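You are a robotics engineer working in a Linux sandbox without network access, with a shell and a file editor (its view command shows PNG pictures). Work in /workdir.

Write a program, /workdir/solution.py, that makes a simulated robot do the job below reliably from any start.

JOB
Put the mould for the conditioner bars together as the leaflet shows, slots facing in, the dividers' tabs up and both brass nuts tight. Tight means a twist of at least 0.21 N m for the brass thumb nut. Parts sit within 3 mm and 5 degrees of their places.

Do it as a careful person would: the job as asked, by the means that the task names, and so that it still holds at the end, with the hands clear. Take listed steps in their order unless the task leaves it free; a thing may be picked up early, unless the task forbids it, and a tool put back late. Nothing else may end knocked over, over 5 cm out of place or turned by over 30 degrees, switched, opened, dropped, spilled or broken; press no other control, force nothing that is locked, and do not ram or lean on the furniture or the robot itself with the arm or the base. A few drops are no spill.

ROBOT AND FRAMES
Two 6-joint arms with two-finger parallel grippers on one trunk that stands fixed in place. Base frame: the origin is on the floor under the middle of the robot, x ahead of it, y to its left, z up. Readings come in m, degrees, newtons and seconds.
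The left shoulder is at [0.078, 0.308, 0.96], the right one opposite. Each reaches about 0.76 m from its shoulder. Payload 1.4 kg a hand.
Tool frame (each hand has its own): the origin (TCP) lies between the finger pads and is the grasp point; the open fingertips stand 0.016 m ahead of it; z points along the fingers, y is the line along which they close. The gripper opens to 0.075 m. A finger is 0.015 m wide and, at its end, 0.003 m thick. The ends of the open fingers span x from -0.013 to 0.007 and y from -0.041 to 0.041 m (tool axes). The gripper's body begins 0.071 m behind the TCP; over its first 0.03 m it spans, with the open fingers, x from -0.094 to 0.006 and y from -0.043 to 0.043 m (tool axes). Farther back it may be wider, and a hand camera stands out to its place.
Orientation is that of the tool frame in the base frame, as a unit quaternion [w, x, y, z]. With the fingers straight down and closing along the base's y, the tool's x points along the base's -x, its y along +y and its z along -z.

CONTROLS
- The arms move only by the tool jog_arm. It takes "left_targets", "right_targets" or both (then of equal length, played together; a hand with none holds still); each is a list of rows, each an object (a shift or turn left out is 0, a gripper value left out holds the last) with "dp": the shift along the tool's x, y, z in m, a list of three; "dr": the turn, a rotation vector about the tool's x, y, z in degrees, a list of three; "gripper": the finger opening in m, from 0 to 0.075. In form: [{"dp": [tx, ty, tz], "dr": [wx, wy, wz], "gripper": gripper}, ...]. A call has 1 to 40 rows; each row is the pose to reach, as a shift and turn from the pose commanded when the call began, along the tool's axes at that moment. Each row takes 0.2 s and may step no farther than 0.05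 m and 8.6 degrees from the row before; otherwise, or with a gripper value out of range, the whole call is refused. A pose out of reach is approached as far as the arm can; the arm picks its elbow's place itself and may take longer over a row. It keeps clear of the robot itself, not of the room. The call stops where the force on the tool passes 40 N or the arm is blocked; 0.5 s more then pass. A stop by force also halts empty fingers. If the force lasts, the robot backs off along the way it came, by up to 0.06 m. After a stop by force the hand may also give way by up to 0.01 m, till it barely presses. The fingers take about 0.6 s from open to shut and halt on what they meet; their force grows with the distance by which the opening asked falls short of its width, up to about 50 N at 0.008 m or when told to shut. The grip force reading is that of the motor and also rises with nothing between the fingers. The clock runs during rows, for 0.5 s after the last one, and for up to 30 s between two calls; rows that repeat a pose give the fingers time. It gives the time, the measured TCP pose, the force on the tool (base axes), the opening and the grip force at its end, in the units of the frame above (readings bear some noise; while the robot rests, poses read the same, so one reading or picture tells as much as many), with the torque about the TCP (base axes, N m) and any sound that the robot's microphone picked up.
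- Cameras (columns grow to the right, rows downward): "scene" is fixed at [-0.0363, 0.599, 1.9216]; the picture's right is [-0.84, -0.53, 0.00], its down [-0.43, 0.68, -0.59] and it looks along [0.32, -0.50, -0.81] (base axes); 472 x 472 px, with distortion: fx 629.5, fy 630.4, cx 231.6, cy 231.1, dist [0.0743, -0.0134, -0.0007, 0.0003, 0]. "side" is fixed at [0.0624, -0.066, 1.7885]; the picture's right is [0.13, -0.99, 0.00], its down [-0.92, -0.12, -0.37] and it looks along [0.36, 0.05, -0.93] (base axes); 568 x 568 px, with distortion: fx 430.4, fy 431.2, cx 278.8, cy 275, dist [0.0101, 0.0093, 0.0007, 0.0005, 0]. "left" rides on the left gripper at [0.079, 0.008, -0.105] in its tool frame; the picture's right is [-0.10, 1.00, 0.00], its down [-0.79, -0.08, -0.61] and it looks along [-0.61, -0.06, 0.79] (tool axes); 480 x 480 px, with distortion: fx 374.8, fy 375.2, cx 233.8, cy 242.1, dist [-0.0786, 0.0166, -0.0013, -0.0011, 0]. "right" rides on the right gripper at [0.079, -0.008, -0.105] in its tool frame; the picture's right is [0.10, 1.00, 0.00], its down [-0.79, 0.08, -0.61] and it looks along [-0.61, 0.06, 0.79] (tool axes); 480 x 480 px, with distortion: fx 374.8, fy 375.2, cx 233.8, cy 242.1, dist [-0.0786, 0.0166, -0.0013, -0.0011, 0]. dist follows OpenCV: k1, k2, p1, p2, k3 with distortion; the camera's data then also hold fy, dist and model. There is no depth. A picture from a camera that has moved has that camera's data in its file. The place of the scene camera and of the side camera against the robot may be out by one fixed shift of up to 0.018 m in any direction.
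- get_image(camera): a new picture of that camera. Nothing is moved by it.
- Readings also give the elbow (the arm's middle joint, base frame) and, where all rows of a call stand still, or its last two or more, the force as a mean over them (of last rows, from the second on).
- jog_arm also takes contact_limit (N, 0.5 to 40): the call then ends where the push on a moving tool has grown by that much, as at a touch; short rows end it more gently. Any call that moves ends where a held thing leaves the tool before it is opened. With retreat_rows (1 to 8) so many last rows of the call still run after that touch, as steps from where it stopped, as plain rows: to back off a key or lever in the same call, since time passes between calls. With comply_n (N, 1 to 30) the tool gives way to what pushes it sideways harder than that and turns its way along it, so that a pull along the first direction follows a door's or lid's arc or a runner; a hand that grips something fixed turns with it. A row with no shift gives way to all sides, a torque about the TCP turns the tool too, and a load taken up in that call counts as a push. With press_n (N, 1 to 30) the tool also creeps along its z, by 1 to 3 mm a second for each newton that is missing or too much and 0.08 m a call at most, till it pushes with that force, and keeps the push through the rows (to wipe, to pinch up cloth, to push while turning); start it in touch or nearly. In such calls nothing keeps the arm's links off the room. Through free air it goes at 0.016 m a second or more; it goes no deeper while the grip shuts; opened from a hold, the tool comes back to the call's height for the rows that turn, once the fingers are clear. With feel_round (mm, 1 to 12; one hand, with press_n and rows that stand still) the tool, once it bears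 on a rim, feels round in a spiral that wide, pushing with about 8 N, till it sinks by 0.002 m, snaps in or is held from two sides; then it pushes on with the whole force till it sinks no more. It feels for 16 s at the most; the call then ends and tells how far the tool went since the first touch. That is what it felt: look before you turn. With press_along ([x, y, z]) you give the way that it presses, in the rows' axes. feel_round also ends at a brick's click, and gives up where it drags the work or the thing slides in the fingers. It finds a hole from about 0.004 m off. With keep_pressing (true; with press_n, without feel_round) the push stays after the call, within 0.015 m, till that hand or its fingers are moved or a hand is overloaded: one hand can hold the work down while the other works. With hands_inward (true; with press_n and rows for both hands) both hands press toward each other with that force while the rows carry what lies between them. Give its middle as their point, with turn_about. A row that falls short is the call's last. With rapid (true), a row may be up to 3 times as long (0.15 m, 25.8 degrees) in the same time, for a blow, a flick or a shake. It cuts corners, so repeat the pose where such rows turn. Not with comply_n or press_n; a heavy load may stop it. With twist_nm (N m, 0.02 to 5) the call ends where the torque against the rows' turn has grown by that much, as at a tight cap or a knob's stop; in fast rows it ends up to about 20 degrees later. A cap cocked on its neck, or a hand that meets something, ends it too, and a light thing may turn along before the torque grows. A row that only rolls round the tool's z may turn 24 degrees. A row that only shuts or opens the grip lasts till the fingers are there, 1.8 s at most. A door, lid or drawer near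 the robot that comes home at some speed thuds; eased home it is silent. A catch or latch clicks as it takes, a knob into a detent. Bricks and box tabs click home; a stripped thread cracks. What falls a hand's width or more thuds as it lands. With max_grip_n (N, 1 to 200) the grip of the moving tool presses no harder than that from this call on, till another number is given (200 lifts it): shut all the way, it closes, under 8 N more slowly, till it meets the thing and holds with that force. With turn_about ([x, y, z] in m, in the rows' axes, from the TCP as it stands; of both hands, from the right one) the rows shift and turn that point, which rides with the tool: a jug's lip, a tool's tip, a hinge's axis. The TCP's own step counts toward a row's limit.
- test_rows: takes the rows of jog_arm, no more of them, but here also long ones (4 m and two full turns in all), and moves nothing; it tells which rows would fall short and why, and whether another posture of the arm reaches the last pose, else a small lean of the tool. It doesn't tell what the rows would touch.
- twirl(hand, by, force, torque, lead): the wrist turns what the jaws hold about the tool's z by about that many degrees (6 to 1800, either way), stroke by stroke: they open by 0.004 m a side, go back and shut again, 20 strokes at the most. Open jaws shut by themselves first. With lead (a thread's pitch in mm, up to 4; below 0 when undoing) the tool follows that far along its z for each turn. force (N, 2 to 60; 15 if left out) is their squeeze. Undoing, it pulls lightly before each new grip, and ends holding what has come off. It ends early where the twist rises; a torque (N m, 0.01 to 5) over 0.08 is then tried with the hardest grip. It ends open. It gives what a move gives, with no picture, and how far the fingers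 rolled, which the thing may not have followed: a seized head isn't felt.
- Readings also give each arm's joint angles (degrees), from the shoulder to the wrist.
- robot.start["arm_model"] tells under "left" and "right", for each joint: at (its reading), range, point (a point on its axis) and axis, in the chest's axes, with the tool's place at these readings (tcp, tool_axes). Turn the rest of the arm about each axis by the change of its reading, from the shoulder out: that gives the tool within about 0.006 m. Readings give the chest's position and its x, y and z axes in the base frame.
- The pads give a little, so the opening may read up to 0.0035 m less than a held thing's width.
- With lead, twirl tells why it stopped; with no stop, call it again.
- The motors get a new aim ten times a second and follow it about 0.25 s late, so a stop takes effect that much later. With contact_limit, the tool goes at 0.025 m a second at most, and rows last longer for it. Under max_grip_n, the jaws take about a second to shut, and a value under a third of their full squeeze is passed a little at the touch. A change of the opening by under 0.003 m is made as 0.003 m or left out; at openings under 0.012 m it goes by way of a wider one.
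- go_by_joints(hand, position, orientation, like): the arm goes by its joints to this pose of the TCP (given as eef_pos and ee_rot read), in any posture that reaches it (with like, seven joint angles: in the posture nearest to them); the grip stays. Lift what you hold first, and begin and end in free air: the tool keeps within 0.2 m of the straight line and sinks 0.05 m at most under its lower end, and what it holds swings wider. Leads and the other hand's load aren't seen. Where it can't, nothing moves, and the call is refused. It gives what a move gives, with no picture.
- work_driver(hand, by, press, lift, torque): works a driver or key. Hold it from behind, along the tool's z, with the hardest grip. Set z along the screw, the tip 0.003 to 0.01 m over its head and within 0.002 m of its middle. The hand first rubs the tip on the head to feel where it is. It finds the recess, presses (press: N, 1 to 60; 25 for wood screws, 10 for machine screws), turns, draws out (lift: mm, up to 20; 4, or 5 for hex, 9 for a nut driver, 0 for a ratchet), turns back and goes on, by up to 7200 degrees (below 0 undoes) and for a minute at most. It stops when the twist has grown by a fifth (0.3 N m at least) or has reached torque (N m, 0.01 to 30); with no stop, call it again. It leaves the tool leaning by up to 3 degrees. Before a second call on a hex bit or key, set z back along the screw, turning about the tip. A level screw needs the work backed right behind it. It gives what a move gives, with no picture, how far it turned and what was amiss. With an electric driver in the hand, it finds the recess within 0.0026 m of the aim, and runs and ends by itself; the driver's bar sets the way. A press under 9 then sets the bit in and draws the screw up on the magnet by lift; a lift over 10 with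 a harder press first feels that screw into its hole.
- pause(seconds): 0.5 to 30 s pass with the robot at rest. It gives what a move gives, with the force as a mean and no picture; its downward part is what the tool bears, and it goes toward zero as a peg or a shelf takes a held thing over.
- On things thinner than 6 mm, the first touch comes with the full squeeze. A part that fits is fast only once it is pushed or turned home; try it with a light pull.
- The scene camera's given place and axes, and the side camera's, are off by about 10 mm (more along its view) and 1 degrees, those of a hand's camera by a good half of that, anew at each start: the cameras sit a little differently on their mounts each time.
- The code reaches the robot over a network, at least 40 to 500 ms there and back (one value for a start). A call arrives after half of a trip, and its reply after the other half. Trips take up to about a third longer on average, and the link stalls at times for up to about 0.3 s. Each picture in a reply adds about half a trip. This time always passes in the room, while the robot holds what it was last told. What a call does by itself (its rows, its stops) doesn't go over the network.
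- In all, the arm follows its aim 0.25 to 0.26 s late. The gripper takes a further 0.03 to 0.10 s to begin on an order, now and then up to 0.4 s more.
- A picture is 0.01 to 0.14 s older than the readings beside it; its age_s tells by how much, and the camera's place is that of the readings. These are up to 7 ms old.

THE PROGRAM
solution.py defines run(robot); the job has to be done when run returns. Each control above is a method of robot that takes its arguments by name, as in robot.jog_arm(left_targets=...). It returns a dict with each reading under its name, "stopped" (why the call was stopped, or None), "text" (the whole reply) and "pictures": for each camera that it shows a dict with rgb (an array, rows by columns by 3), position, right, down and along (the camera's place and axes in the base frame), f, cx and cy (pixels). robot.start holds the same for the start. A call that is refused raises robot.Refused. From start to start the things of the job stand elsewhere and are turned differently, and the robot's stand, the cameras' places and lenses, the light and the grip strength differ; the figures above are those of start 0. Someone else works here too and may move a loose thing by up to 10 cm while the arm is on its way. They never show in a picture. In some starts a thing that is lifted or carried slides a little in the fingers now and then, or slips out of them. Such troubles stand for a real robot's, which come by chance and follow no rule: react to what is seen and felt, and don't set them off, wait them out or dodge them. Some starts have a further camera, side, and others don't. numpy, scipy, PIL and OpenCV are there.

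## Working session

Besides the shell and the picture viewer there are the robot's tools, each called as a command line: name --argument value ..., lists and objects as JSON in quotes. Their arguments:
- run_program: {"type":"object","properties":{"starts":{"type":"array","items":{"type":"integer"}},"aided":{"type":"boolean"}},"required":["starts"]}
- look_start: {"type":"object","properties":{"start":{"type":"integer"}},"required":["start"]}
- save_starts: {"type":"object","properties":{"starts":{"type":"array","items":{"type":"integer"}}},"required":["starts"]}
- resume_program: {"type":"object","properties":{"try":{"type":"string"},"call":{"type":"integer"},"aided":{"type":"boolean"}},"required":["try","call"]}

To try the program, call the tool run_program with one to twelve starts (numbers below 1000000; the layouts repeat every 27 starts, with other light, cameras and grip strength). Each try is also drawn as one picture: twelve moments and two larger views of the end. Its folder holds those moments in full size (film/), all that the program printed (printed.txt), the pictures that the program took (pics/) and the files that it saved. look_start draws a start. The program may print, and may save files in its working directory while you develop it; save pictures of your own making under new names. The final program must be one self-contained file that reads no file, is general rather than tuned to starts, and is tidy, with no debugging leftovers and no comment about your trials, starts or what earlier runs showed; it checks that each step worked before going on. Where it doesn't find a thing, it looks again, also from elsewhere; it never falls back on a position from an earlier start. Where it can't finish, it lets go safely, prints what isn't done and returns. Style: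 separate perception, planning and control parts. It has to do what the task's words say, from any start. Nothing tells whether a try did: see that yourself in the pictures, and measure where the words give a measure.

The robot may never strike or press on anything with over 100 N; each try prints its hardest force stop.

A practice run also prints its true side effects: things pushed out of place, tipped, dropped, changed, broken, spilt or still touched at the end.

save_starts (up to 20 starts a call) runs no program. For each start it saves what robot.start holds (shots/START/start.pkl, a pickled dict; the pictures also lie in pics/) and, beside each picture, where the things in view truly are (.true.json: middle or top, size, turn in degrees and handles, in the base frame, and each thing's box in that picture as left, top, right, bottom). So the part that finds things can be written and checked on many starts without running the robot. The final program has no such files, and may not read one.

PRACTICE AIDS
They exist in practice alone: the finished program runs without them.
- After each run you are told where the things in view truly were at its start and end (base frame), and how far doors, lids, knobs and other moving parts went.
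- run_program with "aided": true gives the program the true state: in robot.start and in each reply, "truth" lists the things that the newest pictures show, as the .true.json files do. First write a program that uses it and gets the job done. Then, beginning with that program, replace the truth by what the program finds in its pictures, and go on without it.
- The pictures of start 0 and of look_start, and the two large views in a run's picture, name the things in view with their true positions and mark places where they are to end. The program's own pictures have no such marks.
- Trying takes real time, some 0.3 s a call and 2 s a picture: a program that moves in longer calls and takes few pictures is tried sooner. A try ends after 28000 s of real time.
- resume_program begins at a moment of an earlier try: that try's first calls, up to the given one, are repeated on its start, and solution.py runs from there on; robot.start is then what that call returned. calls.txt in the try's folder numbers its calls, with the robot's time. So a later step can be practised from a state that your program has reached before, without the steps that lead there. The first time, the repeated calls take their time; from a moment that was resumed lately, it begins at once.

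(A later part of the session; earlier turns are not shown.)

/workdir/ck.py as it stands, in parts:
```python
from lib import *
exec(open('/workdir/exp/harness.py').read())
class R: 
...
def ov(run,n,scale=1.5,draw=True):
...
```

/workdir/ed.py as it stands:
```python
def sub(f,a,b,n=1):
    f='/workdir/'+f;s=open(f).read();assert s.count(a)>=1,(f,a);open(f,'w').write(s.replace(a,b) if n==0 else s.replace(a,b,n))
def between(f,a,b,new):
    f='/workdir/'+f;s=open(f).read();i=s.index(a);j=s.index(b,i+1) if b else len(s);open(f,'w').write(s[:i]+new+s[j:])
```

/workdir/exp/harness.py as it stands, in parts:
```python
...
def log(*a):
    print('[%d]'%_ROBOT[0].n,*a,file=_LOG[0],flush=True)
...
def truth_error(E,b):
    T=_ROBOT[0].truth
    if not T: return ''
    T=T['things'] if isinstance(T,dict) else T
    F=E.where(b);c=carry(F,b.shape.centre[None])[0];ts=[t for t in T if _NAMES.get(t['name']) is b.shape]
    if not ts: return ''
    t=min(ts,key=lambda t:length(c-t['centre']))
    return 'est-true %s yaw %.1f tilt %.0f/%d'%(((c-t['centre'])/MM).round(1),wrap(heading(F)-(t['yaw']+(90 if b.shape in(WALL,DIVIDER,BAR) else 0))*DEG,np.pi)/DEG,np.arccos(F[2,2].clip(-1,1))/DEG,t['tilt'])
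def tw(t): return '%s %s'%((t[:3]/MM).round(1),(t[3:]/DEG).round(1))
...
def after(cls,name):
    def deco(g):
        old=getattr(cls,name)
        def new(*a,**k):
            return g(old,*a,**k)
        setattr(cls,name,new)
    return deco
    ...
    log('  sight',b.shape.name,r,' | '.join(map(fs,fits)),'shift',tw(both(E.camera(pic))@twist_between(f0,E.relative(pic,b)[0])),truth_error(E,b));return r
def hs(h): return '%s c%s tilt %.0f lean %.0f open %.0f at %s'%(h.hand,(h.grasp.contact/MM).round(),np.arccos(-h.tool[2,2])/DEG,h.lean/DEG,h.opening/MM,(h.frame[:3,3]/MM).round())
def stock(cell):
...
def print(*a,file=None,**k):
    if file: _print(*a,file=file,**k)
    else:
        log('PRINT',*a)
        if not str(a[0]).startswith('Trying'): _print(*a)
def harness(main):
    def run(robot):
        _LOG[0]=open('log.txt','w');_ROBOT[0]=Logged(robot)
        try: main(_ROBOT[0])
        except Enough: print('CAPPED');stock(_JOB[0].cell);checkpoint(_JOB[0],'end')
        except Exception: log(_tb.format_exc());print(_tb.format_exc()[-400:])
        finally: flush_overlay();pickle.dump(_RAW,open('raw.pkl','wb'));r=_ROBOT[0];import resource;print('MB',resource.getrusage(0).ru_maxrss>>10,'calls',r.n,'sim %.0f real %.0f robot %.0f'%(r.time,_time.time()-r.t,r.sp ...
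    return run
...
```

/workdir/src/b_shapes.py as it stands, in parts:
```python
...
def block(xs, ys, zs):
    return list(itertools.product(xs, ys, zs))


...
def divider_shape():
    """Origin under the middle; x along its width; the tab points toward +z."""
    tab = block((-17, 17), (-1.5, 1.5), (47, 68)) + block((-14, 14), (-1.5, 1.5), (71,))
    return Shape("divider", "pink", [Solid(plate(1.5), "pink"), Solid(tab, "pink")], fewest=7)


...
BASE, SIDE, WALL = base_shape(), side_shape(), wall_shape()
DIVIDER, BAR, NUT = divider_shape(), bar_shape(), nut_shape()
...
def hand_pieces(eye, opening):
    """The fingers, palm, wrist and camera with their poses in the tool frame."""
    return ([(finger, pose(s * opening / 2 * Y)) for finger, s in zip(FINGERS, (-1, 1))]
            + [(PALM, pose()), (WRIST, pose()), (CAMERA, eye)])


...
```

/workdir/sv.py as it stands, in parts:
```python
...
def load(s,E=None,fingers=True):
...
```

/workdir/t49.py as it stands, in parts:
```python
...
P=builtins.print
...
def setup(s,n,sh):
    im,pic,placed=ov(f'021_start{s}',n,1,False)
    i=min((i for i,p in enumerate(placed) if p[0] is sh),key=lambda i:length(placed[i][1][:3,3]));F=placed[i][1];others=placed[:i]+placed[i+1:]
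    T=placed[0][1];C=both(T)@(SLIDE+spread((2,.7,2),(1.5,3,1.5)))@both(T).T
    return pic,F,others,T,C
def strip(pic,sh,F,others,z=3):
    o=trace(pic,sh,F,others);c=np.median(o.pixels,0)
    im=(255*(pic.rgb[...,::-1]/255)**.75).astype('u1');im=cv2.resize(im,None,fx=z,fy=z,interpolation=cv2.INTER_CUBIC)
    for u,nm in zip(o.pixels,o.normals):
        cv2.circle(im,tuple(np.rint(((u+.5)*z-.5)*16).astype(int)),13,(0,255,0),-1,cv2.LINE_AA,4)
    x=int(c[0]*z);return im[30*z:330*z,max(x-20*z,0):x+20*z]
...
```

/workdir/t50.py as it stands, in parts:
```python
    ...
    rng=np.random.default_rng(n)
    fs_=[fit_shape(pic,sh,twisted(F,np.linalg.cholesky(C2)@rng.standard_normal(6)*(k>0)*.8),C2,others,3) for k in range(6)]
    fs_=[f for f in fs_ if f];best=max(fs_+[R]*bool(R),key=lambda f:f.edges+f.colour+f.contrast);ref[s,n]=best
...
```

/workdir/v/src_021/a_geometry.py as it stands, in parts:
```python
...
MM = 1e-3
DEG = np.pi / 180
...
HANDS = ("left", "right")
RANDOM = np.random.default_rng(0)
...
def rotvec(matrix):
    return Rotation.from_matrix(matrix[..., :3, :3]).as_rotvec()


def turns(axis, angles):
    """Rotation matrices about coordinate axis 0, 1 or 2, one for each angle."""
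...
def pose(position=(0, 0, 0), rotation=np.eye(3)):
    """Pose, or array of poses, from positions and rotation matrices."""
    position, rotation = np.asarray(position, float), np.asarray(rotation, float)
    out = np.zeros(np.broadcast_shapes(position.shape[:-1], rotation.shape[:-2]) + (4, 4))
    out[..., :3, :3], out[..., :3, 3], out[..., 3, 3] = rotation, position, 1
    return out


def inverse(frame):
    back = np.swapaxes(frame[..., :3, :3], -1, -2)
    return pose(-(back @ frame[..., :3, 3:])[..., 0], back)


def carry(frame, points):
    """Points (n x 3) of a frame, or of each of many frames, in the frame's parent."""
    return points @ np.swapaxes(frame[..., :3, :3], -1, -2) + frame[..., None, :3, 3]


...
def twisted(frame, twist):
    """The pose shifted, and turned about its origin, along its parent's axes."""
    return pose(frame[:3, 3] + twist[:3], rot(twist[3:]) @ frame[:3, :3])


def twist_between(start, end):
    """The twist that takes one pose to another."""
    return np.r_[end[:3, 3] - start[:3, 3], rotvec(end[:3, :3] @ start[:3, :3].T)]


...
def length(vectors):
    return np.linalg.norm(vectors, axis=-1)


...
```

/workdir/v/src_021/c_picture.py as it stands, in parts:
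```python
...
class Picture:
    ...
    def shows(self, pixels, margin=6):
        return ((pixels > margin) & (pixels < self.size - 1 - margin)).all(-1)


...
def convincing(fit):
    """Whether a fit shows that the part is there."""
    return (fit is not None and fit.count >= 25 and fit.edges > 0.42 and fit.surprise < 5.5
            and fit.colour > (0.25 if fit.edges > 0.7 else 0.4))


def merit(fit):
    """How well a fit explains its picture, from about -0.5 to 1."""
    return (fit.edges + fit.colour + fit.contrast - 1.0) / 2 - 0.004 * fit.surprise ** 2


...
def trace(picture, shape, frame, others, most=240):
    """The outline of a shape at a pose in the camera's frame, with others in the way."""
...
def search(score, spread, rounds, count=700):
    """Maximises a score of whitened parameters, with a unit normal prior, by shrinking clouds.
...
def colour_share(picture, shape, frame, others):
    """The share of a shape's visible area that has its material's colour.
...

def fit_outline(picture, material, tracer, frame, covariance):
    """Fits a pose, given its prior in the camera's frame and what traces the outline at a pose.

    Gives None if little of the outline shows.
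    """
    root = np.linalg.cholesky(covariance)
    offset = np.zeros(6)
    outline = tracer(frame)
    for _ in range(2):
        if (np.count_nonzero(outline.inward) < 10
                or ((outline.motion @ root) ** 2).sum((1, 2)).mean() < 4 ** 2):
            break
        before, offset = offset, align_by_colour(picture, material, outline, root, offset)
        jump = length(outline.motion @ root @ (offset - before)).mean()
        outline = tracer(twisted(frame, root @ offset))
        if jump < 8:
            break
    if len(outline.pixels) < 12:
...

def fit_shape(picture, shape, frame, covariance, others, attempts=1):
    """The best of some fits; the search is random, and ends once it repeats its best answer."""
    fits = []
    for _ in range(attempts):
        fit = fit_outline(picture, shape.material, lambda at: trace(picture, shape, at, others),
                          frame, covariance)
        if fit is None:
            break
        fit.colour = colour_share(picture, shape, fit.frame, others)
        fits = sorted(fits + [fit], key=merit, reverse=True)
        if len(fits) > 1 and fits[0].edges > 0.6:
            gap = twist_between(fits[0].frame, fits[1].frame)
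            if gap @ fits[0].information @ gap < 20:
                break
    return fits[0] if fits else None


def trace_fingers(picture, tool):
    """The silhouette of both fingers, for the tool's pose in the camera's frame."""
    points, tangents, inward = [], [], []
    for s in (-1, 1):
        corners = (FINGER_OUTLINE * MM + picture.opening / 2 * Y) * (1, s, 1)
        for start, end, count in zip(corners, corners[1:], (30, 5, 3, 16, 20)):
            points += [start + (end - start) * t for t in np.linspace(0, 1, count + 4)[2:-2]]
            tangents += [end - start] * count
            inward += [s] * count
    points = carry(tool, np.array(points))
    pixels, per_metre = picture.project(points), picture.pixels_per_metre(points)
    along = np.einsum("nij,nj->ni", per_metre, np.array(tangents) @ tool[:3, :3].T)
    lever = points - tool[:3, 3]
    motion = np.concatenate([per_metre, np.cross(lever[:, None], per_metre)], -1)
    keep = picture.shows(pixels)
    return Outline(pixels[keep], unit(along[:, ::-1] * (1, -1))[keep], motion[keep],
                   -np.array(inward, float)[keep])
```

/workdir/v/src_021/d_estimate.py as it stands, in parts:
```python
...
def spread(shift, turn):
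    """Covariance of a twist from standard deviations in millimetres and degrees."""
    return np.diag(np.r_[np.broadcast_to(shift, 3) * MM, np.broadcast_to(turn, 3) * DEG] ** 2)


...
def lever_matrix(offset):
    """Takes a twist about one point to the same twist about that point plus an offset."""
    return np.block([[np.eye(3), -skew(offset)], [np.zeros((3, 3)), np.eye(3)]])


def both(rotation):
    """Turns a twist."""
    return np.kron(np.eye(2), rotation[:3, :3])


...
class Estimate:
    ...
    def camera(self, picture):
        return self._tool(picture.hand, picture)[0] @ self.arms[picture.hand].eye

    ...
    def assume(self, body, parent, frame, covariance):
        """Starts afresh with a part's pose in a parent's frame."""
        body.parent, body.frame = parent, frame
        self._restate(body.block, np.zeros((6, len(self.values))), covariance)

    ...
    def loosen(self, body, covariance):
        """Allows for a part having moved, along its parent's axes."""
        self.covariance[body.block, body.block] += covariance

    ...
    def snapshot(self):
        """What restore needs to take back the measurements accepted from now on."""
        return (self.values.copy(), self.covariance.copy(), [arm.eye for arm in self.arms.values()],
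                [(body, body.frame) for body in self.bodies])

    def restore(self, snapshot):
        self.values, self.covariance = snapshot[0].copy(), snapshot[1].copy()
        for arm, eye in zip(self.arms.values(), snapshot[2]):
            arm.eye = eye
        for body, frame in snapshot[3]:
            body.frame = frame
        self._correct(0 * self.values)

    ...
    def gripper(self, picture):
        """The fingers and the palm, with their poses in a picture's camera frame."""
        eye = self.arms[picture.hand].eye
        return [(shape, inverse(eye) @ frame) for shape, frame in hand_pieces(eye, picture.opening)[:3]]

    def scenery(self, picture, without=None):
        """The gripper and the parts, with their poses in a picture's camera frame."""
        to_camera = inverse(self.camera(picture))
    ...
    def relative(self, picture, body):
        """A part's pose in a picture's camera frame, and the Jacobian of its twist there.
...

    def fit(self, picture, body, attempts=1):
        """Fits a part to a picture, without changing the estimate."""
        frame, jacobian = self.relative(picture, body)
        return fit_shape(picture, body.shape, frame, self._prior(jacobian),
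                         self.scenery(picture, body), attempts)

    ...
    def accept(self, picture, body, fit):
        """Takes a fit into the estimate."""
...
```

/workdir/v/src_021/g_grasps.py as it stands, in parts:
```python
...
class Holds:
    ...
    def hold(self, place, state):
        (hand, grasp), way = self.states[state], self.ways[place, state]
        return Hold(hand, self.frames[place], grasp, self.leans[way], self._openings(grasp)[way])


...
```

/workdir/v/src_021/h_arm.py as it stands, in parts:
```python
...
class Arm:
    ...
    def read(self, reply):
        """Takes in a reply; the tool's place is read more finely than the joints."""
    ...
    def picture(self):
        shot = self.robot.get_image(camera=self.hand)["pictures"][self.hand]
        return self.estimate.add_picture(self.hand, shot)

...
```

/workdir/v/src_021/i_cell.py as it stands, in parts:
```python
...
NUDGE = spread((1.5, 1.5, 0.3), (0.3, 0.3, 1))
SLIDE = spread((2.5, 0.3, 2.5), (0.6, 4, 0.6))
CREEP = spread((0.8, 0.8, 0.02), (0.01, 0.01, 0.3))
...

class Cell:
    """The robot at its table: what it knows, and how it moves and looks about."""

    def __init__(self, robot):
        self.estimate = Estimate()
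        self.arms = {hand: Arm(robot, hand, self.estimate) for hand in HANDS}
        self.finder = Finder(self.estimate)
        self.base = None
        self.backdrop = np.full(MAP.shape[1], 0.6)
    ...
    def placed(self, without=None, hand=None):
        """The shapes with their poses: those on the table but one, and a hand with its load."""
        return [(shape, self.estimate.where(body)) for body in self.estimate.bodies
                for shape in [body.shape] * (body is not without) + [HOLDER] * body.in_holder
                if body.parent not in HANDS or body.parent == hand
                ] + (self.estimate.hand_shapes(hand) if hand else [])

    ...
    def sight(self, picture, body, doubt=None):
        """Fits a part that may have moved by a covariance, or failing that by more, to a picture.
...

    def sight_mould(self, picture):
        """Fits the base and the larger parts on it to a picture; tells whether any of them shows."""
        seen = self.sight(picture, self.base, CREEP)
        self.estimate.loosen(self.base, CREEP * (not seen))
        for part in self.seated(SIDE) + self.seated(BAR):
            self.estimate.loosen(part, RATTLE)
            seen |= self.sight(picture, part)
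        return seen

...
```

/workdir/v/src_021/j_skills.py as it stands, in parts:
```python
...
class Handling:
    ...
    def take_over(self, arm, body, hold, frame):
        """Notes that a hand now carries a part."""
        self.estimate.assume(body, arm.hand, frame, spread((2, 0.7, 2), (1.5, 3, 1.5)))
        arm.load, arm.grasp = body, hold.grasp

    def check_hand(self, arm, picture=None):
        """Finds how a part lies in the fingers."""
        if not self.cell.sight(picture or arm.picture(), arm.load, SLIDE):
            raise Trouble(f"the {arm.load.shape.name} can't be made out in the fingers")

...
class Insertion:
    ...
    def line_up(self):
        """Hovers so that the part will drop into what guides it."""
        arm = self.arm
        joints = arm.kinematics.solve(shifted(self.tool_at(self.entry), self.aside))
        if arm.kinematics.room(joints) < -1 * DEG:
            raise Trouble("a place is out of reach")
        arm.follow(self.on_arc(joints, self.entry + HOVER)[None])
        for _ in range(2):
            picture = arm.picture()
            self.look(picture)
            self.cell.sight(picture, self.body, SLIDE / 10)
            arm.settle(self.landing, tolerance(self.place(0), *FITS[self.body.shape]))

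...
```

```bash
cd /workdir && cat > t51.py <<'EOF'
from t49 import *
ref=pickle.load(open('v/refd.pkl','rb'));ims=[]
for (s,n),alts in {(17,208):[(17,7.63,-14.3),(2.2,6.49,-2.02)],(17,360):[(-2.03,4.35,1.6),(-1.96,7.74,-3.75)],(19,203):[(4.28,-2.8,-1.96)],(12,329):[(2.48,-1.34,-2.79)]}.items():
    pic,F,others,T,C=setup(s,n,DIVIDER);B=ref[s,n]['frame']
    for a in [(0,0,0)]+alts:
        G=B@pose((a[0]*MM,0,a[1]*MM),turns(1,a[2]*DEG))
        im=strip(pic,DIVIDER,G,others,4)[100:1050];cv2.putText(im,f'{s}/{n}',(2,15),0,.5,(0,255,255),1);ims.append(im)
cv2.imwrite('v/a.png',np.hstack(ims))
EOF
python3 t51.py
```

```text
(no output)
```

View /workdir/v/a.png

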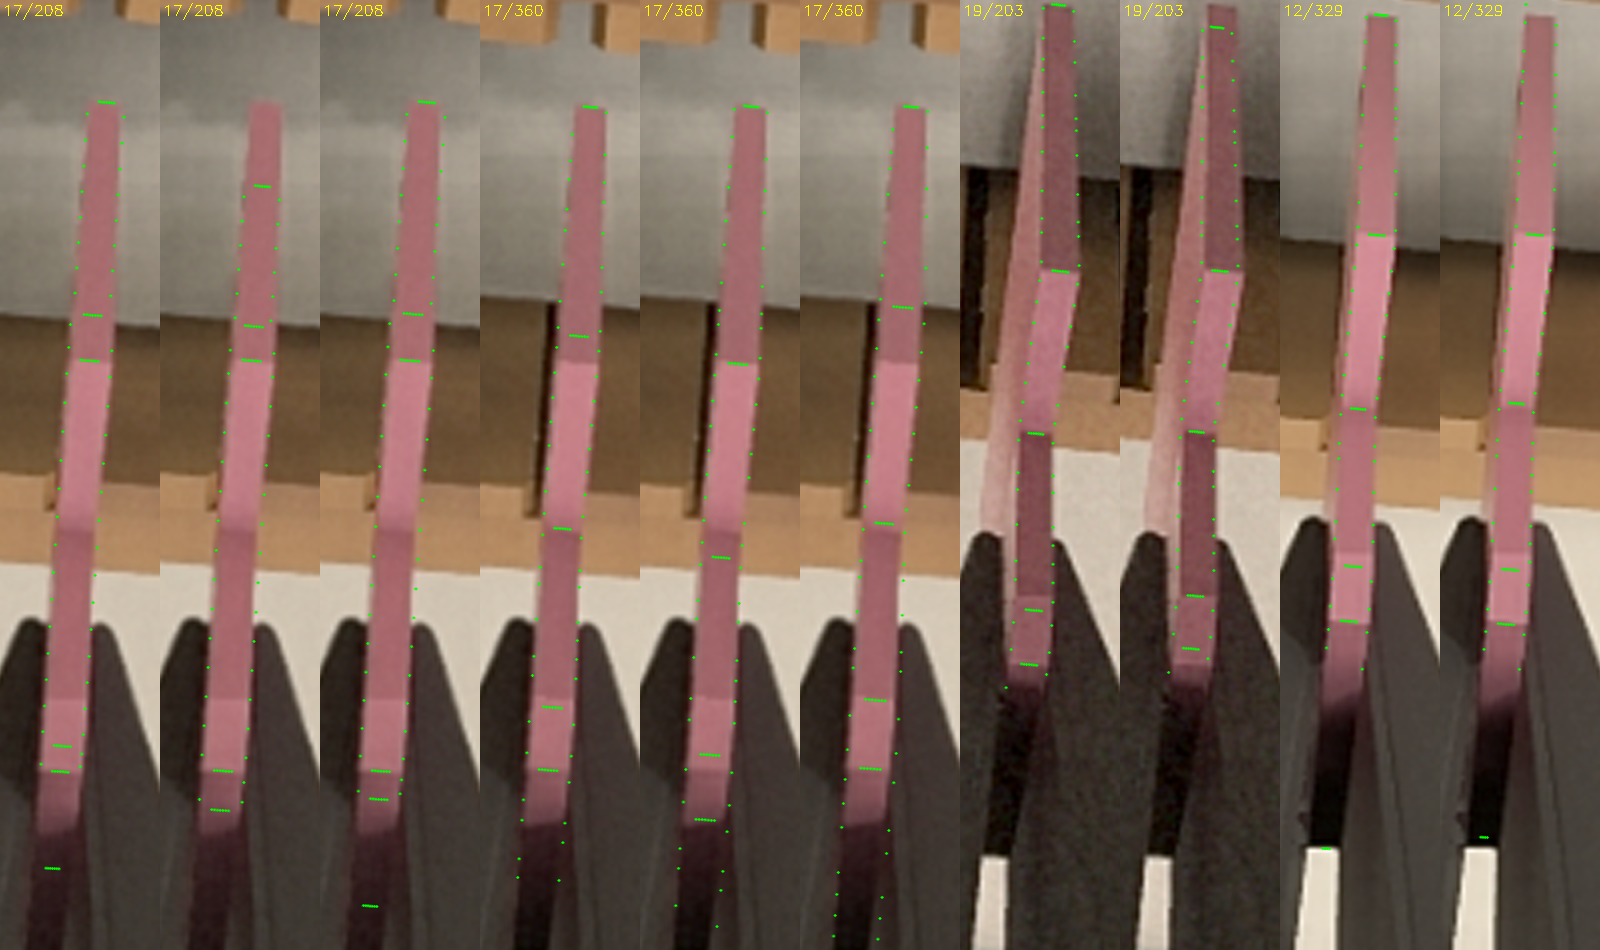

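```bash
cd /workdir && cat ed.py && python3 - <<'EOF'
from ed import *
sub('src/b_shapes.py','(47, 68)) + block((-14, 14)','(47, 67)) + block((-13, 13)')
sub('src/c_picture.py','''def fit_outline(picture, material, tracer, frame, covariance):
    """Fits a pose, given its prior in the camera's frame and what traces the outline at a pose.

    Gives None if little of the outline shows.
    """
    root = np.linalg.cholesky(covariance)
    offset = np.zeros(6)
    outline = tracer(frame)
    for _ in range(2):
''','''def fit_outline(picture, material, tracer, frame, covariance, start=None):
    """Fits a pose, given its prior in the camera's frame and what traces the outline at a pose.

    It begins by colour or, given a start in standard deviations, at the edges near that.
    Gives None if little of the outline shows.
    """
    root = np.linalg.cholesky(covariance)
    offset = np.zeros(6) if start is None else start
    outline = tracer(twisted(frame, root @ offset))
    for _ in range(2 * (start is None)):
''')
between('src/c_picture.py','def fit_shape(','def trace_fingers','''def fit_shape(picture, shape, frame, covariance, others, attempts=1, restarts=0):
    """The best of some fits by colour, and of some by edges alone from all over the prior.

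    The search is random; without restarts it ends once it repeats its best answer.
    """
    fits = []
    for start in [None] * attempts + [min(k, 1) * RANDOM.standard_normal(6) for k in range(restarts)]:
        fit = fit_outline(picture, shape.material, lambda at: trace(picture, shape, at, others),
                          frame, covariance, start)
        if fit is None:
            continue
        fit.colour = colour_share(picture, shape, fit.frame, others)
        fits = sorted(fits + [fit], key=merit, reverse=True)
        if len(fits) > 1 and fits[0].edges > 0.6 and not restarts:
            gap = twist_between(fits[0].frame, fits[1].frame)
            if gap @ fits[0].information @ gap < 20:
                break
    return fits[0] if fits else None


''')
sub('src/d_estimate.py','''        """The fingers and the palm, with their poses in a picture's camera frame."""
        eye = self.arms[picture.hand].eye
        return [(shape, inverse(eye) @ frame) for shape, frame in hand_pieces(eye, picture.opening)[:3]]''','''        """The fingers and the palm, with their poses in a picture's camera frame.

        A narrow gap between the fingers is too dark to show anything, and counts as shut.
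        """
        eye, opening = self.arms[picture.hand].eye, picture.opening * (picture.opening > 5 * MM)
        return [(shape, inverse(eye) @ frame) for shape, frame in hand_pieces(eye, opening)[:3]]''')
sub('src/d_estimate.py','self.scenery(picture, body), attempts)','self.scenery(picture, body), attempts, restarts=12 * (body.parent in HANDS))')
EOF
python3 - <<'EOF'
import re
s=open('/workdir/t49.py').read()
s=s.replace("    T=placed[0][1];C=","""    g=length(placed[0][1][:3,3]-placed[1][1][:3,3])
    if g<.005: others=[(o,placed[0][1]@pose(g/2*Y)) for o,_ in others[:2]]+others[2:]
    T=placed[0][1];C=""")
open('/workdir/t49.py','w').write(s)
s=open('/workdir/t50.py').read()
s=s.replace("C2,others,3)","C2,others,2,12)").replace("*(k>0)*.8)","*(k>0)*.7)")
open('/workdir/t50.py','w').write(s)
EOF
rm v/refd.pkl; python3 t50.py d em | tail -1;  python3 t50.py d em > v/o1.txt & python3 t50.py d x > v/o2.txt; wait; cat v/o1.txt v/o2.txt
```

```text
def sub(f,a,b,n=1):
    f='/workdir/'+f;s=open(f).read();assert s.count(a)>=1,(f,a);open(f,'w').write(s.replace(a,b) if n==0 else s.replace(a,b,n))
def between(f,a,b,new):
    f='/workdir/'+f;s=open(f).read();i=s.index(a);j=s.index(b,i+1) if b else len(s);open(f,'w').write(s[:i]+new+s[j:])
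 em [204 175] 204 109 s
17 358 n 93 e0.74 col0.97 con0.78 s1.8 [[-0.42, 1.61, -0.84, 0.73, 0.96, 0.74], [-0.43, 1.65, -0.87, 0.73, 0.97, 0.74], [-0.34, 1.35, -0.72, 0.73, 0.94, 0.75], [-0.42, 1.6, -0.84, 0.73, 0.96, 0.74], [-0.5, 1.92, -1.01, 0.72, 0.94, 0.75]]
17 360 n 93 e0.80 col0.99 con0.73 s2.3 [[-0.5, -1.13, 3.5, 0.8, 1.0, 0.71], [0.5, -2.22, 0.95, 0.8, 0.98, 0.69], [-0.49, -1.22, 3.54, 0.8, 0.99, 0.7], [-0.5, -1.18, 3.52, 0.8, 0.99, 0.71], [-0.49, -1.17, 3.51, 0.8, 0.99, 0.7]]
17 512 n102 e0.72 col1.00 con0.77 s1.1 [[-0.33, 1.22, -0.88, 0.7, 0.99, 0.79], [-0.36, 1.32, -0.95, 0.7, 0.99, 0.79], [-0.35, 1.29, -0.93, 0.7, 0.99, 0.79], [-0.81, 2.93, -2.08, 0.71, 0.97, 0.8], [-0.5, 1.82, -1.3, 0.71, 0.98, 0.79], [-0.46, 1.68, -1.2, 0.71, 0.98, 0.79]]

 em [204 188] 204 114 s
17 208 n 85 e0.80 col1.00 con0.75 s1.9 [[8.04, 2.74, -10.41, 0.78, 0.99, 0.68]]
17 358 n 93 e0.74 col0.97 con0.78 s1.8 [[-0.43, 1.63, -0.86, 0.73, 0.96, 0.74], [-0.42, 1.64, -0.86, 0.73, 0.95, 0.74], [-0.34, 1.32, -0.7, 0.73, 0.94, 0.75], [-0.41, 1.59, -0.84, 0.72, 0.96, 0.74], [-0.5, 1.91, -1.0, 0.72, 0.95, 0.74]]
17 360 n 93 e0.80 col0.99 con0.73 s2.2 [[-0.49, -1.19, 3.52, 0.8, 1.0, 0.7], [-0.5, -1.15, 3.52, 0.8, 1.0, 0.72], [-0.48, -1.25, 3.55, 0.8, 0.99, 0.7], [0.65, -2.91, 1.25, 0.79, 0.99, 0.68], [-0.49, -1.2, 3.53, 0.8, 0.99, 0.71]]
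17 512 n102 e0.72 col1.00 con0.77 s1.1 [[-0.35, 1.28, -0.92, 0.7, 0.99, 0.79], [-0.36, 1.32, -0.95, 0.7, 0.98, 0.79], [-0.34, 1.26, -0.91, 0.7, 0.98, 0.79], [-0.81, 2.93, -2.08, 0.71, 0.97, 0.8], [-0.51, 1.87, -1.33, 0.71, 0.99, 0.79], [-0.46, 1.71, -1.22, 0.7, 0.98, 0.79]]
19 290 n 95 e0.89 col0.90 con0.42 s1.2 [[1.63, -0.97, -0.23, 0.92, 0.85, 0.42]]

 x [204 186] 204 95 s
```

```bash
cd /workdir && cat > t51.py <<'EOF'
from t49 import *
ref=pickle.load(open('v/refd.pkl','rb'));ims=[]
for (s,n),alts in {(17,206):[],(17,208):[(8,2.74,-10.4)],(17,358):[(-.43,1.63,-.86)],(17,360):[(-.49,-1.19,3.52)],(17,512):[(-.5,1.8,-1.3)],(17,514):[]}.items():
    pic,F,others,T,C=setup(s,n,DIVIDER);B=ref[s,n]['frame']
    R=inverse(T)@B;P(s,n,(carry(R,np.array([[0,0,.058]]))/MM).round(1),(rotvec(R@pose(rotation=turns(1,np.pi)))/DEG).round(1),(inverse(B)[:3,3]/MM).round(1))
    for a in [(0,0,0)]+alts:
        G=B@pose((a[0]*MM,0,a[1]*MM),turns(1,a[2]*DEG))
        im=strip(pic,DIVIDER,G,others,4)[100:1050];cv2.putText(im,f'{s}/{n}',(2,15),0,.5,(0,255,255),1);ims.append(im)
cv2.imwrite('v/a.png',np.hstack(ims))
EOF
python3 t51.py
```

```text
17 206 [[-0.5  1.2  3.4]] [0.1 9.8 0.2] [-97.9  -3.2 145.3]
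17 208 [[19.5  1.2  4.6]] [ -0.9 -13.2  -0.8] [-36.2  -0.2 173.2]
17 358 [[ 1.7  1.3 -0.1]] [-0.3  7.2 -0.5] [-91.2  -1.4 146.4]
17 360 [[  7.2   0.9 -10.6]] [-0.3  3.4 -0.2] [-79.   -1.6 142.1]
17 512 [[ 5.3  1.2 -1. ]] [-0.2 15.4 -0.2] [-99.3  -2.  132.5]
17 514 [[1.1 1.1 6.3]] [ 0.5 20.   0.8] [-111.2   -4.6  129.9]
```

View /workdir/v/a.png

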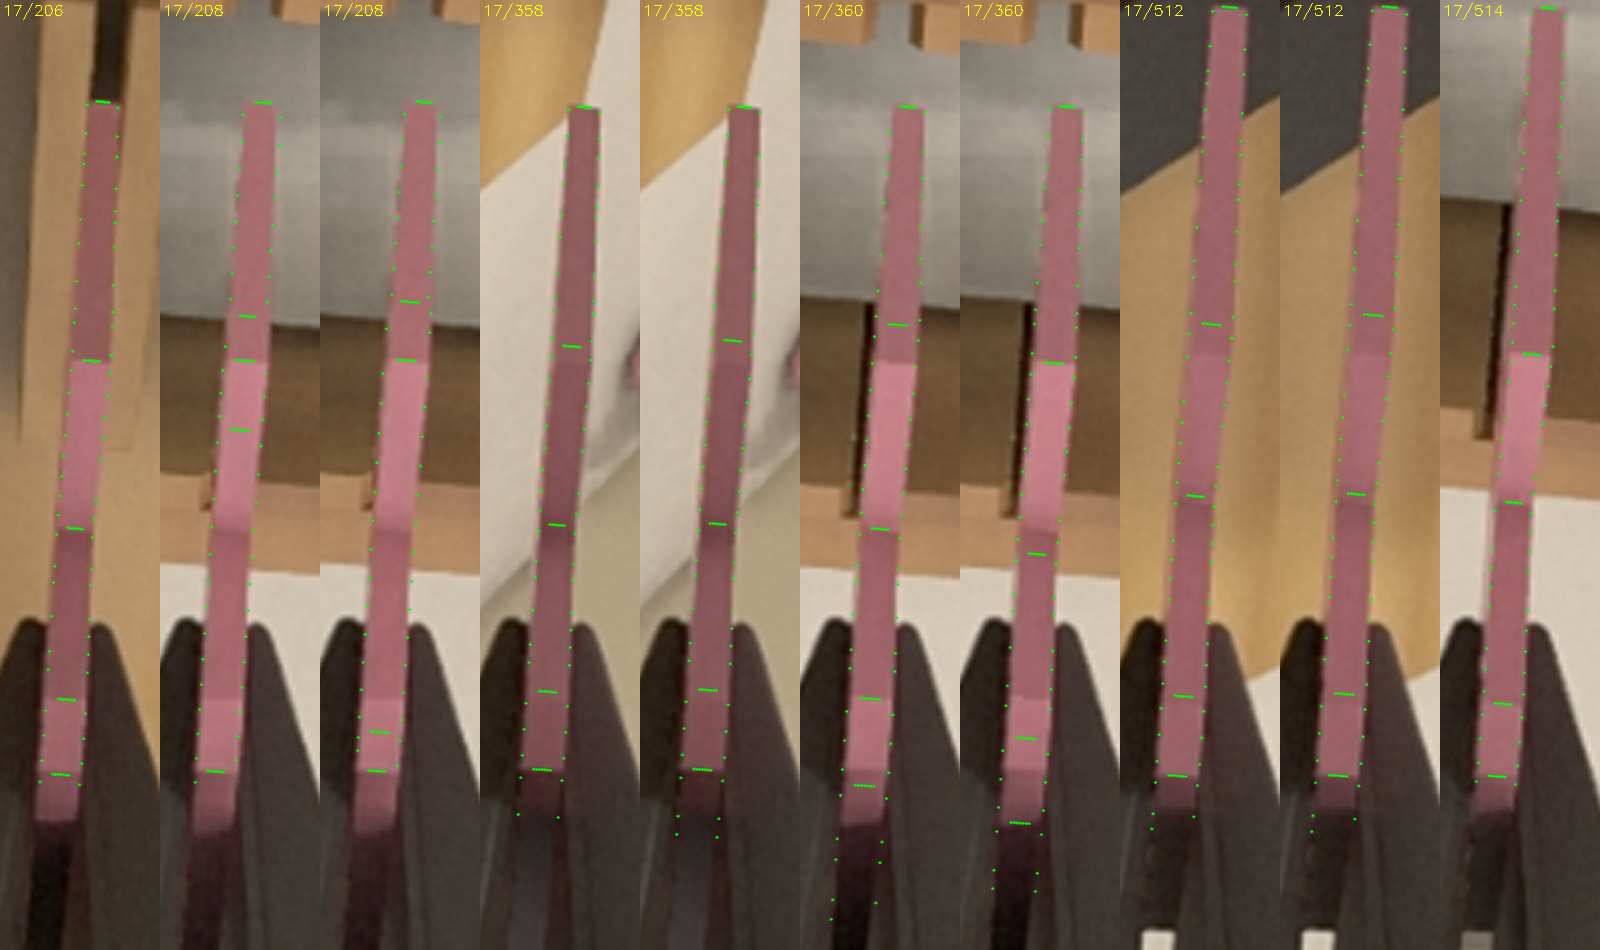

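```bash
cd /workdir && cat > t52.py <<'EOF'
import re,glob,numpy as np
for f in sorted(glob.glob('runs/02[01]_start*/log.txt')+glob.glob('runs/019_start*/log.txt')):
    held=None;k=0;out=[]
    for l in open(f):
        if 'PICK' in l: name=re.search(r't=\d+ (.*?) (left|right)',l)[1];held=None
        if 'grip 0.0 ->' in l and 'name' in dir(): held=name;k=0
        if any(w in l for w in('LET_GO','SEARCH','DRAG','TIGHTEN','TAKE')): held=None
        if 'DESCEND' in l: k=-100
        if held and 'sight '+held in l and held!='divider':
            k+=1;m=re.search(r'shift \[(.*?)\] \[(.*?)\]',l);a=np.array((m[1]+' '+m[2]).split(),float)
            if k>0 and (np.linalg.norm(a[:3])>3.5 or np.linalg.norm(a[3:])>3.5 or 'False' in l): out.append('%s %s k%d %.0fmm %.0fdeg%s'%(l.split()[0],held[:6],k,np.linalg.norm(a[:3]),np.linalg.norm(a[3:]),' F'*('False' in l)))
    print(f.split('/')[1],'; '.join(out))
EOF
python3 t52.py | cut -c1-420
```

```text
019_start0 [103] side k1 4mm 1deg; [245] side k1 8mm 1deg; [760] end wa k4 4mm 0deg
019_start1 [193] side k1 5mm 1deg
019_start11 
019_start15 [119] side k1 5mm 1deg
019_start16 
019_start19 [889] end wa k1 5mm 1deg; [956] end wa k1 6mm 0deg
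019_start2 
019_start21 [79] side k1 9mm 4deg
019_start4 
019_start6 
019_start7 
019_start9 [215] side k3 4mm 0deg; [263] end wa k1 4mm 1deg
020_start0 [59] end wa k1 13mm 2deg; [65] end wa k2 4mm 0deg; [74] side k1 4mm 1deg
020_start1 [112] end wa k1 10mm 1deg; [126] end wa k1 9mm 1deg
020_start11 [61] end wa k1 13mm 4deg; [76] end wa k1 8mm 3deg; [92] side k1 10mm 3deg
020_start16 [61] end wa k1 10mm 1deg; [74] end wa k1 4mm 1deg; [91] side k1 10mm 13deg
020_start19 [59] end wa k1 12mm 2deg; [65] end wa k2 4mm 1deg
020_start2 [59] end wa k1 10mm 1deg
020_start21 [60] end wa k1 5mm 0deg; [96] side k1 10mm 3deg
020_start4 [62] side k1 7mm 6deg
020_start5 [62] end wa k1 15mm 6deg; [77] end wa k1 13mm 2deg
020_start6 [61] end wa k1 15mm 1deg; [79] side k1 4mm 2deg
020_start7 
020_start9 [111] end wa k1 13mm 7deg; [127] end wa k1 12mm 1deg; [142] side k1 5mm 1deg
021_start1 [122] side k1 13mm 1deg
021_start12 [111] side k2 7mm 2deg; [135] side k1 7mm 1deg; [137] side k2 4mm 1deg
021_start13 
021_start14 [163] side k1 7mm 1deg; [165] side k2 0mm 0deg F; [168] side k3 0mm 0deg F; [185] side k1 12mm 1deg
021_start17 [137] side k1 14mm 1deg
021_start19 [114] side k1 5mm 0deg; [133] side k1 4mm 2deg; [389] clamp  k3 0mm 0deg F; [391] clamp  k4 0mm 0deg F; [396] clamp  k6 0mm 0deg F
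021_start25 [175] side k1 7mm 3deg
021_start3 [95] side k2 5mm 1deg; [147] side k1 9mm 2deg; [164] side k1 4mm 2deg; [272] end wa k1 6mm 0deg; [349] end wa k1 4mm 2deg; [510] clamp  k3 0mm 0deg F; [512] clamp  k4 0mm 0deg F; [514] clamp  k6 0mm 0deg F; [670] nut k1 4mm 3deg
021_start7 [75] side k1 0mm 0deg F; [78] side k2 8mm 1deg; [106] side k1 13mm 1deg; [108] side k2 4mm 1deg
021_start9 [191] side k1 8mm 1deg; [264] end wa k1 5mm 1deg
```

```bash
cd /workdir && python3 - <<'EOF'
from ed import *
sub('src/d_estimate.py','''    def fit(self, picture, body, attempts=1):''','''    def fit(self, picture, body, attempts=1, restarts=0):''')
sub('src/d_estimate.py','attempts, restarts=12 * (body.parent in HANDS))','attempts, restarts)')
sub('src/i_cell.py','''    def sight_mould(self''','''    def sight_load(self, picture, body):
        """Fits a held part to a picture. It counts as having slid only where that fits better."""
        saved, options = self.estimate.snapshot(), []
        for scale, toll in ((0.02, 0), (1, 0.03), (12, 0.07)):
            doubt = about_fingers(body.frame, scale * SLIDE)
            self.estimate.loosen(body, doubt)
            fit = self.estimate.fit(picture, body, attempts=3, restarts=8 * (body.shape in (WALL, DIVIDER)))
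            self.estimate.restore(saved)
            if convincing(fit) and (scale <= 1 or fit.edges > 0.55):
                options.append((merit(fit) - toll, doubt, fit))
                if scale == 1 and fit.edges > 0.75:
                    break
        if options:
            _, doubt, fit = max(options, key=lambda option: option[0])
            self.estimate.loosen(body, doubt)
            self.estimate.accept(picture, body, fit)
        return bool(options)

    def sight_mould(self''')
sub('src/i_cell.py','''SLIDE = spread((2.5, 0.3, 2.5), (0.6, 4, 0.6))''','''SLIDE = spread((3, 0.3, 3), (0.6, 3.5, 0.6))''')
sub('src/i_cell.py','''class Cell:''','''def about_fingers(frame, covariance):
    """A held part's covariance, from that of a twist about the grasp point."""
    lever = lever_matrix(frame[:3, 3])
    return lever @ covariance @ lever.T


class Cell:''')
sub('src/j_skills.py','''        self.estimate.assume(body, arm.hand, frame, spread((2, 0.7, 2), (1.5, 3, 1.5)))''','''        slip = 6 if hold.lean else 1.5
        self.estimate.assume(body, arm.hand, frame,
                             about_fingers(frame, spread((slip, 0.7, slip), (1.5, 2, 1.5))))''')
sub('src/j_skills.py','if not self.cell.sight(picture or arm.picture(), arm.load, SLIDE):','if not self.cell.sight_load(picture or arm.picture(), arm.load):')
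sub('src/j_skills.py','self.cell.sight(picture, self.body, SLIDE / 10)','self.cell.sight_load(picture, self.body)')
sub('exp/harness.py','''def hs(h):''','''@after(Cell,'sight_load')
def _(old,cell,pic,b):
    E=cell.estimate;f0=E.relative(pic,b)[0];fits=[];fit=E.fit;g0=b.frame
    E.fit=lambda *a,**k:(fits.append(fit(*a,**k)),fits[-1])[1]
    try:r=old(cell,pic,b)
    finally: del E.fit
    log('  sight',b.shape.name,r,' | '.join(map(fs,fits)),'shift',tw(both(E.camera(pic))@twist_between(f0,E.relative(pic,b)[0])),truth_error(E,b));return r
def hs(h):''')
EOF
./lg.sh 021_start14 160 172 230;  ./lg.sh 021_start7 72 80 230; python3 - <<'EOF'
import sys;sys.path.insert(0,'/workdir')
from ck import *
ims=[ov('021_start14',n,1.1)[0] for n in (163,165,168)]+[ov('021_start7',75,1.1)[0],ov('021_start7',78,1.1)[0],ov('021_start19',389,1.1)[0]]
cv2.imwrite('/workdir/v/a.png',np.vstack([np.hstack(ims[:3]),np.hstack(ims[3:])]))
EOF
```

```text
[160] follow l [-2.2 2 -7] [0.2 0.9 0.3] F [1.0, -0.2, -1.1] w 0.0193
[161] grip 0.0 -> 0.0138 24.6 moved [0.7 -0.7 1.1] [0 -0.3 -0.1]
[162] follow l [1.7 -0.2 0.7] [-0.2 -0.5 0] F [-3.5, 1.1, -1.7] w 0.0138
[163] sight side True n153 e0.67 col0.85 con0.34 s2.3 shift [-3 -1.7 6.1] [-0.4 -0.6 0.8] est-true [0.1 2.5 -0.7] yaw 0.9 tilt 31/30
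[163] LEAVE t=436 
[163] PUT_DOWN t=436 left c[-12 0 42] tilt 30 lean 0 open 38 at [452 73 748]
[164] follow l [2 1.4 0.8] [0 0.1 0.4] F [-0.1, 0.0, -0.9] w 0.0138
[165] sight side False n138 e0.38 col0.89 con0.41 s2.2 | n124 e0.27 col0.89 con0.40 s1.2 shift [0 0 0] [0 0 0] est-true [-0.7 -1.1 3.8] yaw 0.5 tilt 0/1
[165] TROUBLE in put_down the side can't be made out in the fingers
[165] PRINT Trying again: the side can't be made out in the fingers.
[165] COME_CLEAR t=454 left
[166] follow l [0.8 0.3 1.3] [0 -0.3 0.1] F [-0.3, 0.0, -1.2] w 0.0138
[166] COME_CLEAR t=457 right
[166] LEAVE t=457 
[166] PUT_DOWN t=457 left c[-12 0 42] tilt 30 lean 0 open 38 at [458 68 748]
[167] follow l [-1.7 2 -4.3] [0.3 0.4 0.3] F [-1.1, 0.8, -2.0] w 0.0138
[168] sight side False n143 e0.36 col0.90 con0.40 s1.5 | n130 e0.37 col0.89 con0.40 s1.6 shift [0 0 0] [0 0 0] est-true [-0.4 -0.5 3.5] yaw -0.1 tilt 0/1
[168] TROUBLE in put_down the side can't be made out in the fingers
[168] PRINT Trying again: the side can't be made out in the fingers.
[168] COME_CLEAR t=470 left
[169] follow l [2.1 -1.1 0.3] [-0.1 -0.4 0] F [1.8, 0.1, -0.7] w 0.0138
[169] COME_CLEAR t=473 right
[169] LEAVE t=473 
[169] PUT_DOWN t=473 left c[-12 0 42] tilt 30 lean 0 open 38 at [442 75 748]
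[170] follow l [-0.8 -0.7 -2.5] [-0.1 0.2 -0.3] F [0.5, 0.1, -1.6] w 0.0138
[171] sight side True n156 e0.55 col0.89 con0.42 s0.5 shift [0 -0.8 -0] [-0.1 0.1 0] est-true [-1.5 -1.3 2] yaw 0.3 tilt 0/1
[172] follow l [1.6 -0.8 2] [-0.3 -0.3 0.2] F [0.1, 1.0, -1.3] w 0.0138
[172] settle [0.8 1.2 -5.5] [0.3 -0.3 0.4] -> [-1.7 1 -2.5] [0.1 0.1 0.3] 0.6
[72] follow l [0.5 1.1 -6.1] [-0.3 0.1 0.3] F [1.4, -0.8, -0.4] w 0.0151
[73] grip 0.0 -> 0.0137 21.2 moved [0.4 0.5 0.5] [0.1 -0.1 0.1]
[74] follow l [2.5 0 -0.2] [-0.1 -0.3 0.1] F [-0.6, 0.1, -1.0] w 0.0137
[75] sight side False n 46 e0.33 col0.86 con0.22 s2.1 | n 40 e0.52 col0.89 con0.39 s1.1 shift [0 0 0] [0 0 0] est-true [4.8 2.7 -5.4] yaw -1.2 tilt 30/30
[75] TROUBLE in pick the side can't be made out in the fingers
[75] PRINT Trying again: the side can't be made out in the fingers.
[75] COME_CLEAR t=174 left
[76] follow l [0.2 0.5 -4.9] [0.2 0.5 0.1] F [3.3, -1.5, -0.7] w 0.0137
[76] COME_CLEAR t=177 right
[76] LEAVE t=177 
[76] PUSH_HOME t=177 side left c[-12 0 42] tilt 39 lean 0 open 30 at [569 -19 760] seat [0 36]
[77] follow l [1.9 -0.1 4.5] [-0.2 -0.3 0.1] F [2.9, -1.7, -1.3] w 0.0137
[78] sight side True n 52 e0.69 col0.74 con0.32 s2.5 shift [-4.3 0 6.5] [0.4 0.1 0.6] est-true [-0.3 -1.7 3] yaw -0.3 tilt 0/0
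[78] TROUBLE in push_home the side has slid in the fingers
[78] PRINT Trying again: the side has slid in the fingers.
[78] COME_CLEAR t=182 left
[79] follow l [1.5 0.2 -2.5] [-0.3 -0.3 0.2] F [-2.3, 2.5, -2.4] w 0.0137
[79] COME_CLEAR t=185 right
[79] LEAVE t=185 
[79] PUSH_HOME t=185 side left c[-12 0 42] tilt 40 lean 0 open 30 at [569 -19 760] seat [0 36]
[80] follow l [0.1 0 0.8] [-0.1 0 -0] F [3.4, -1.7, -1.4] w 0.0137
```

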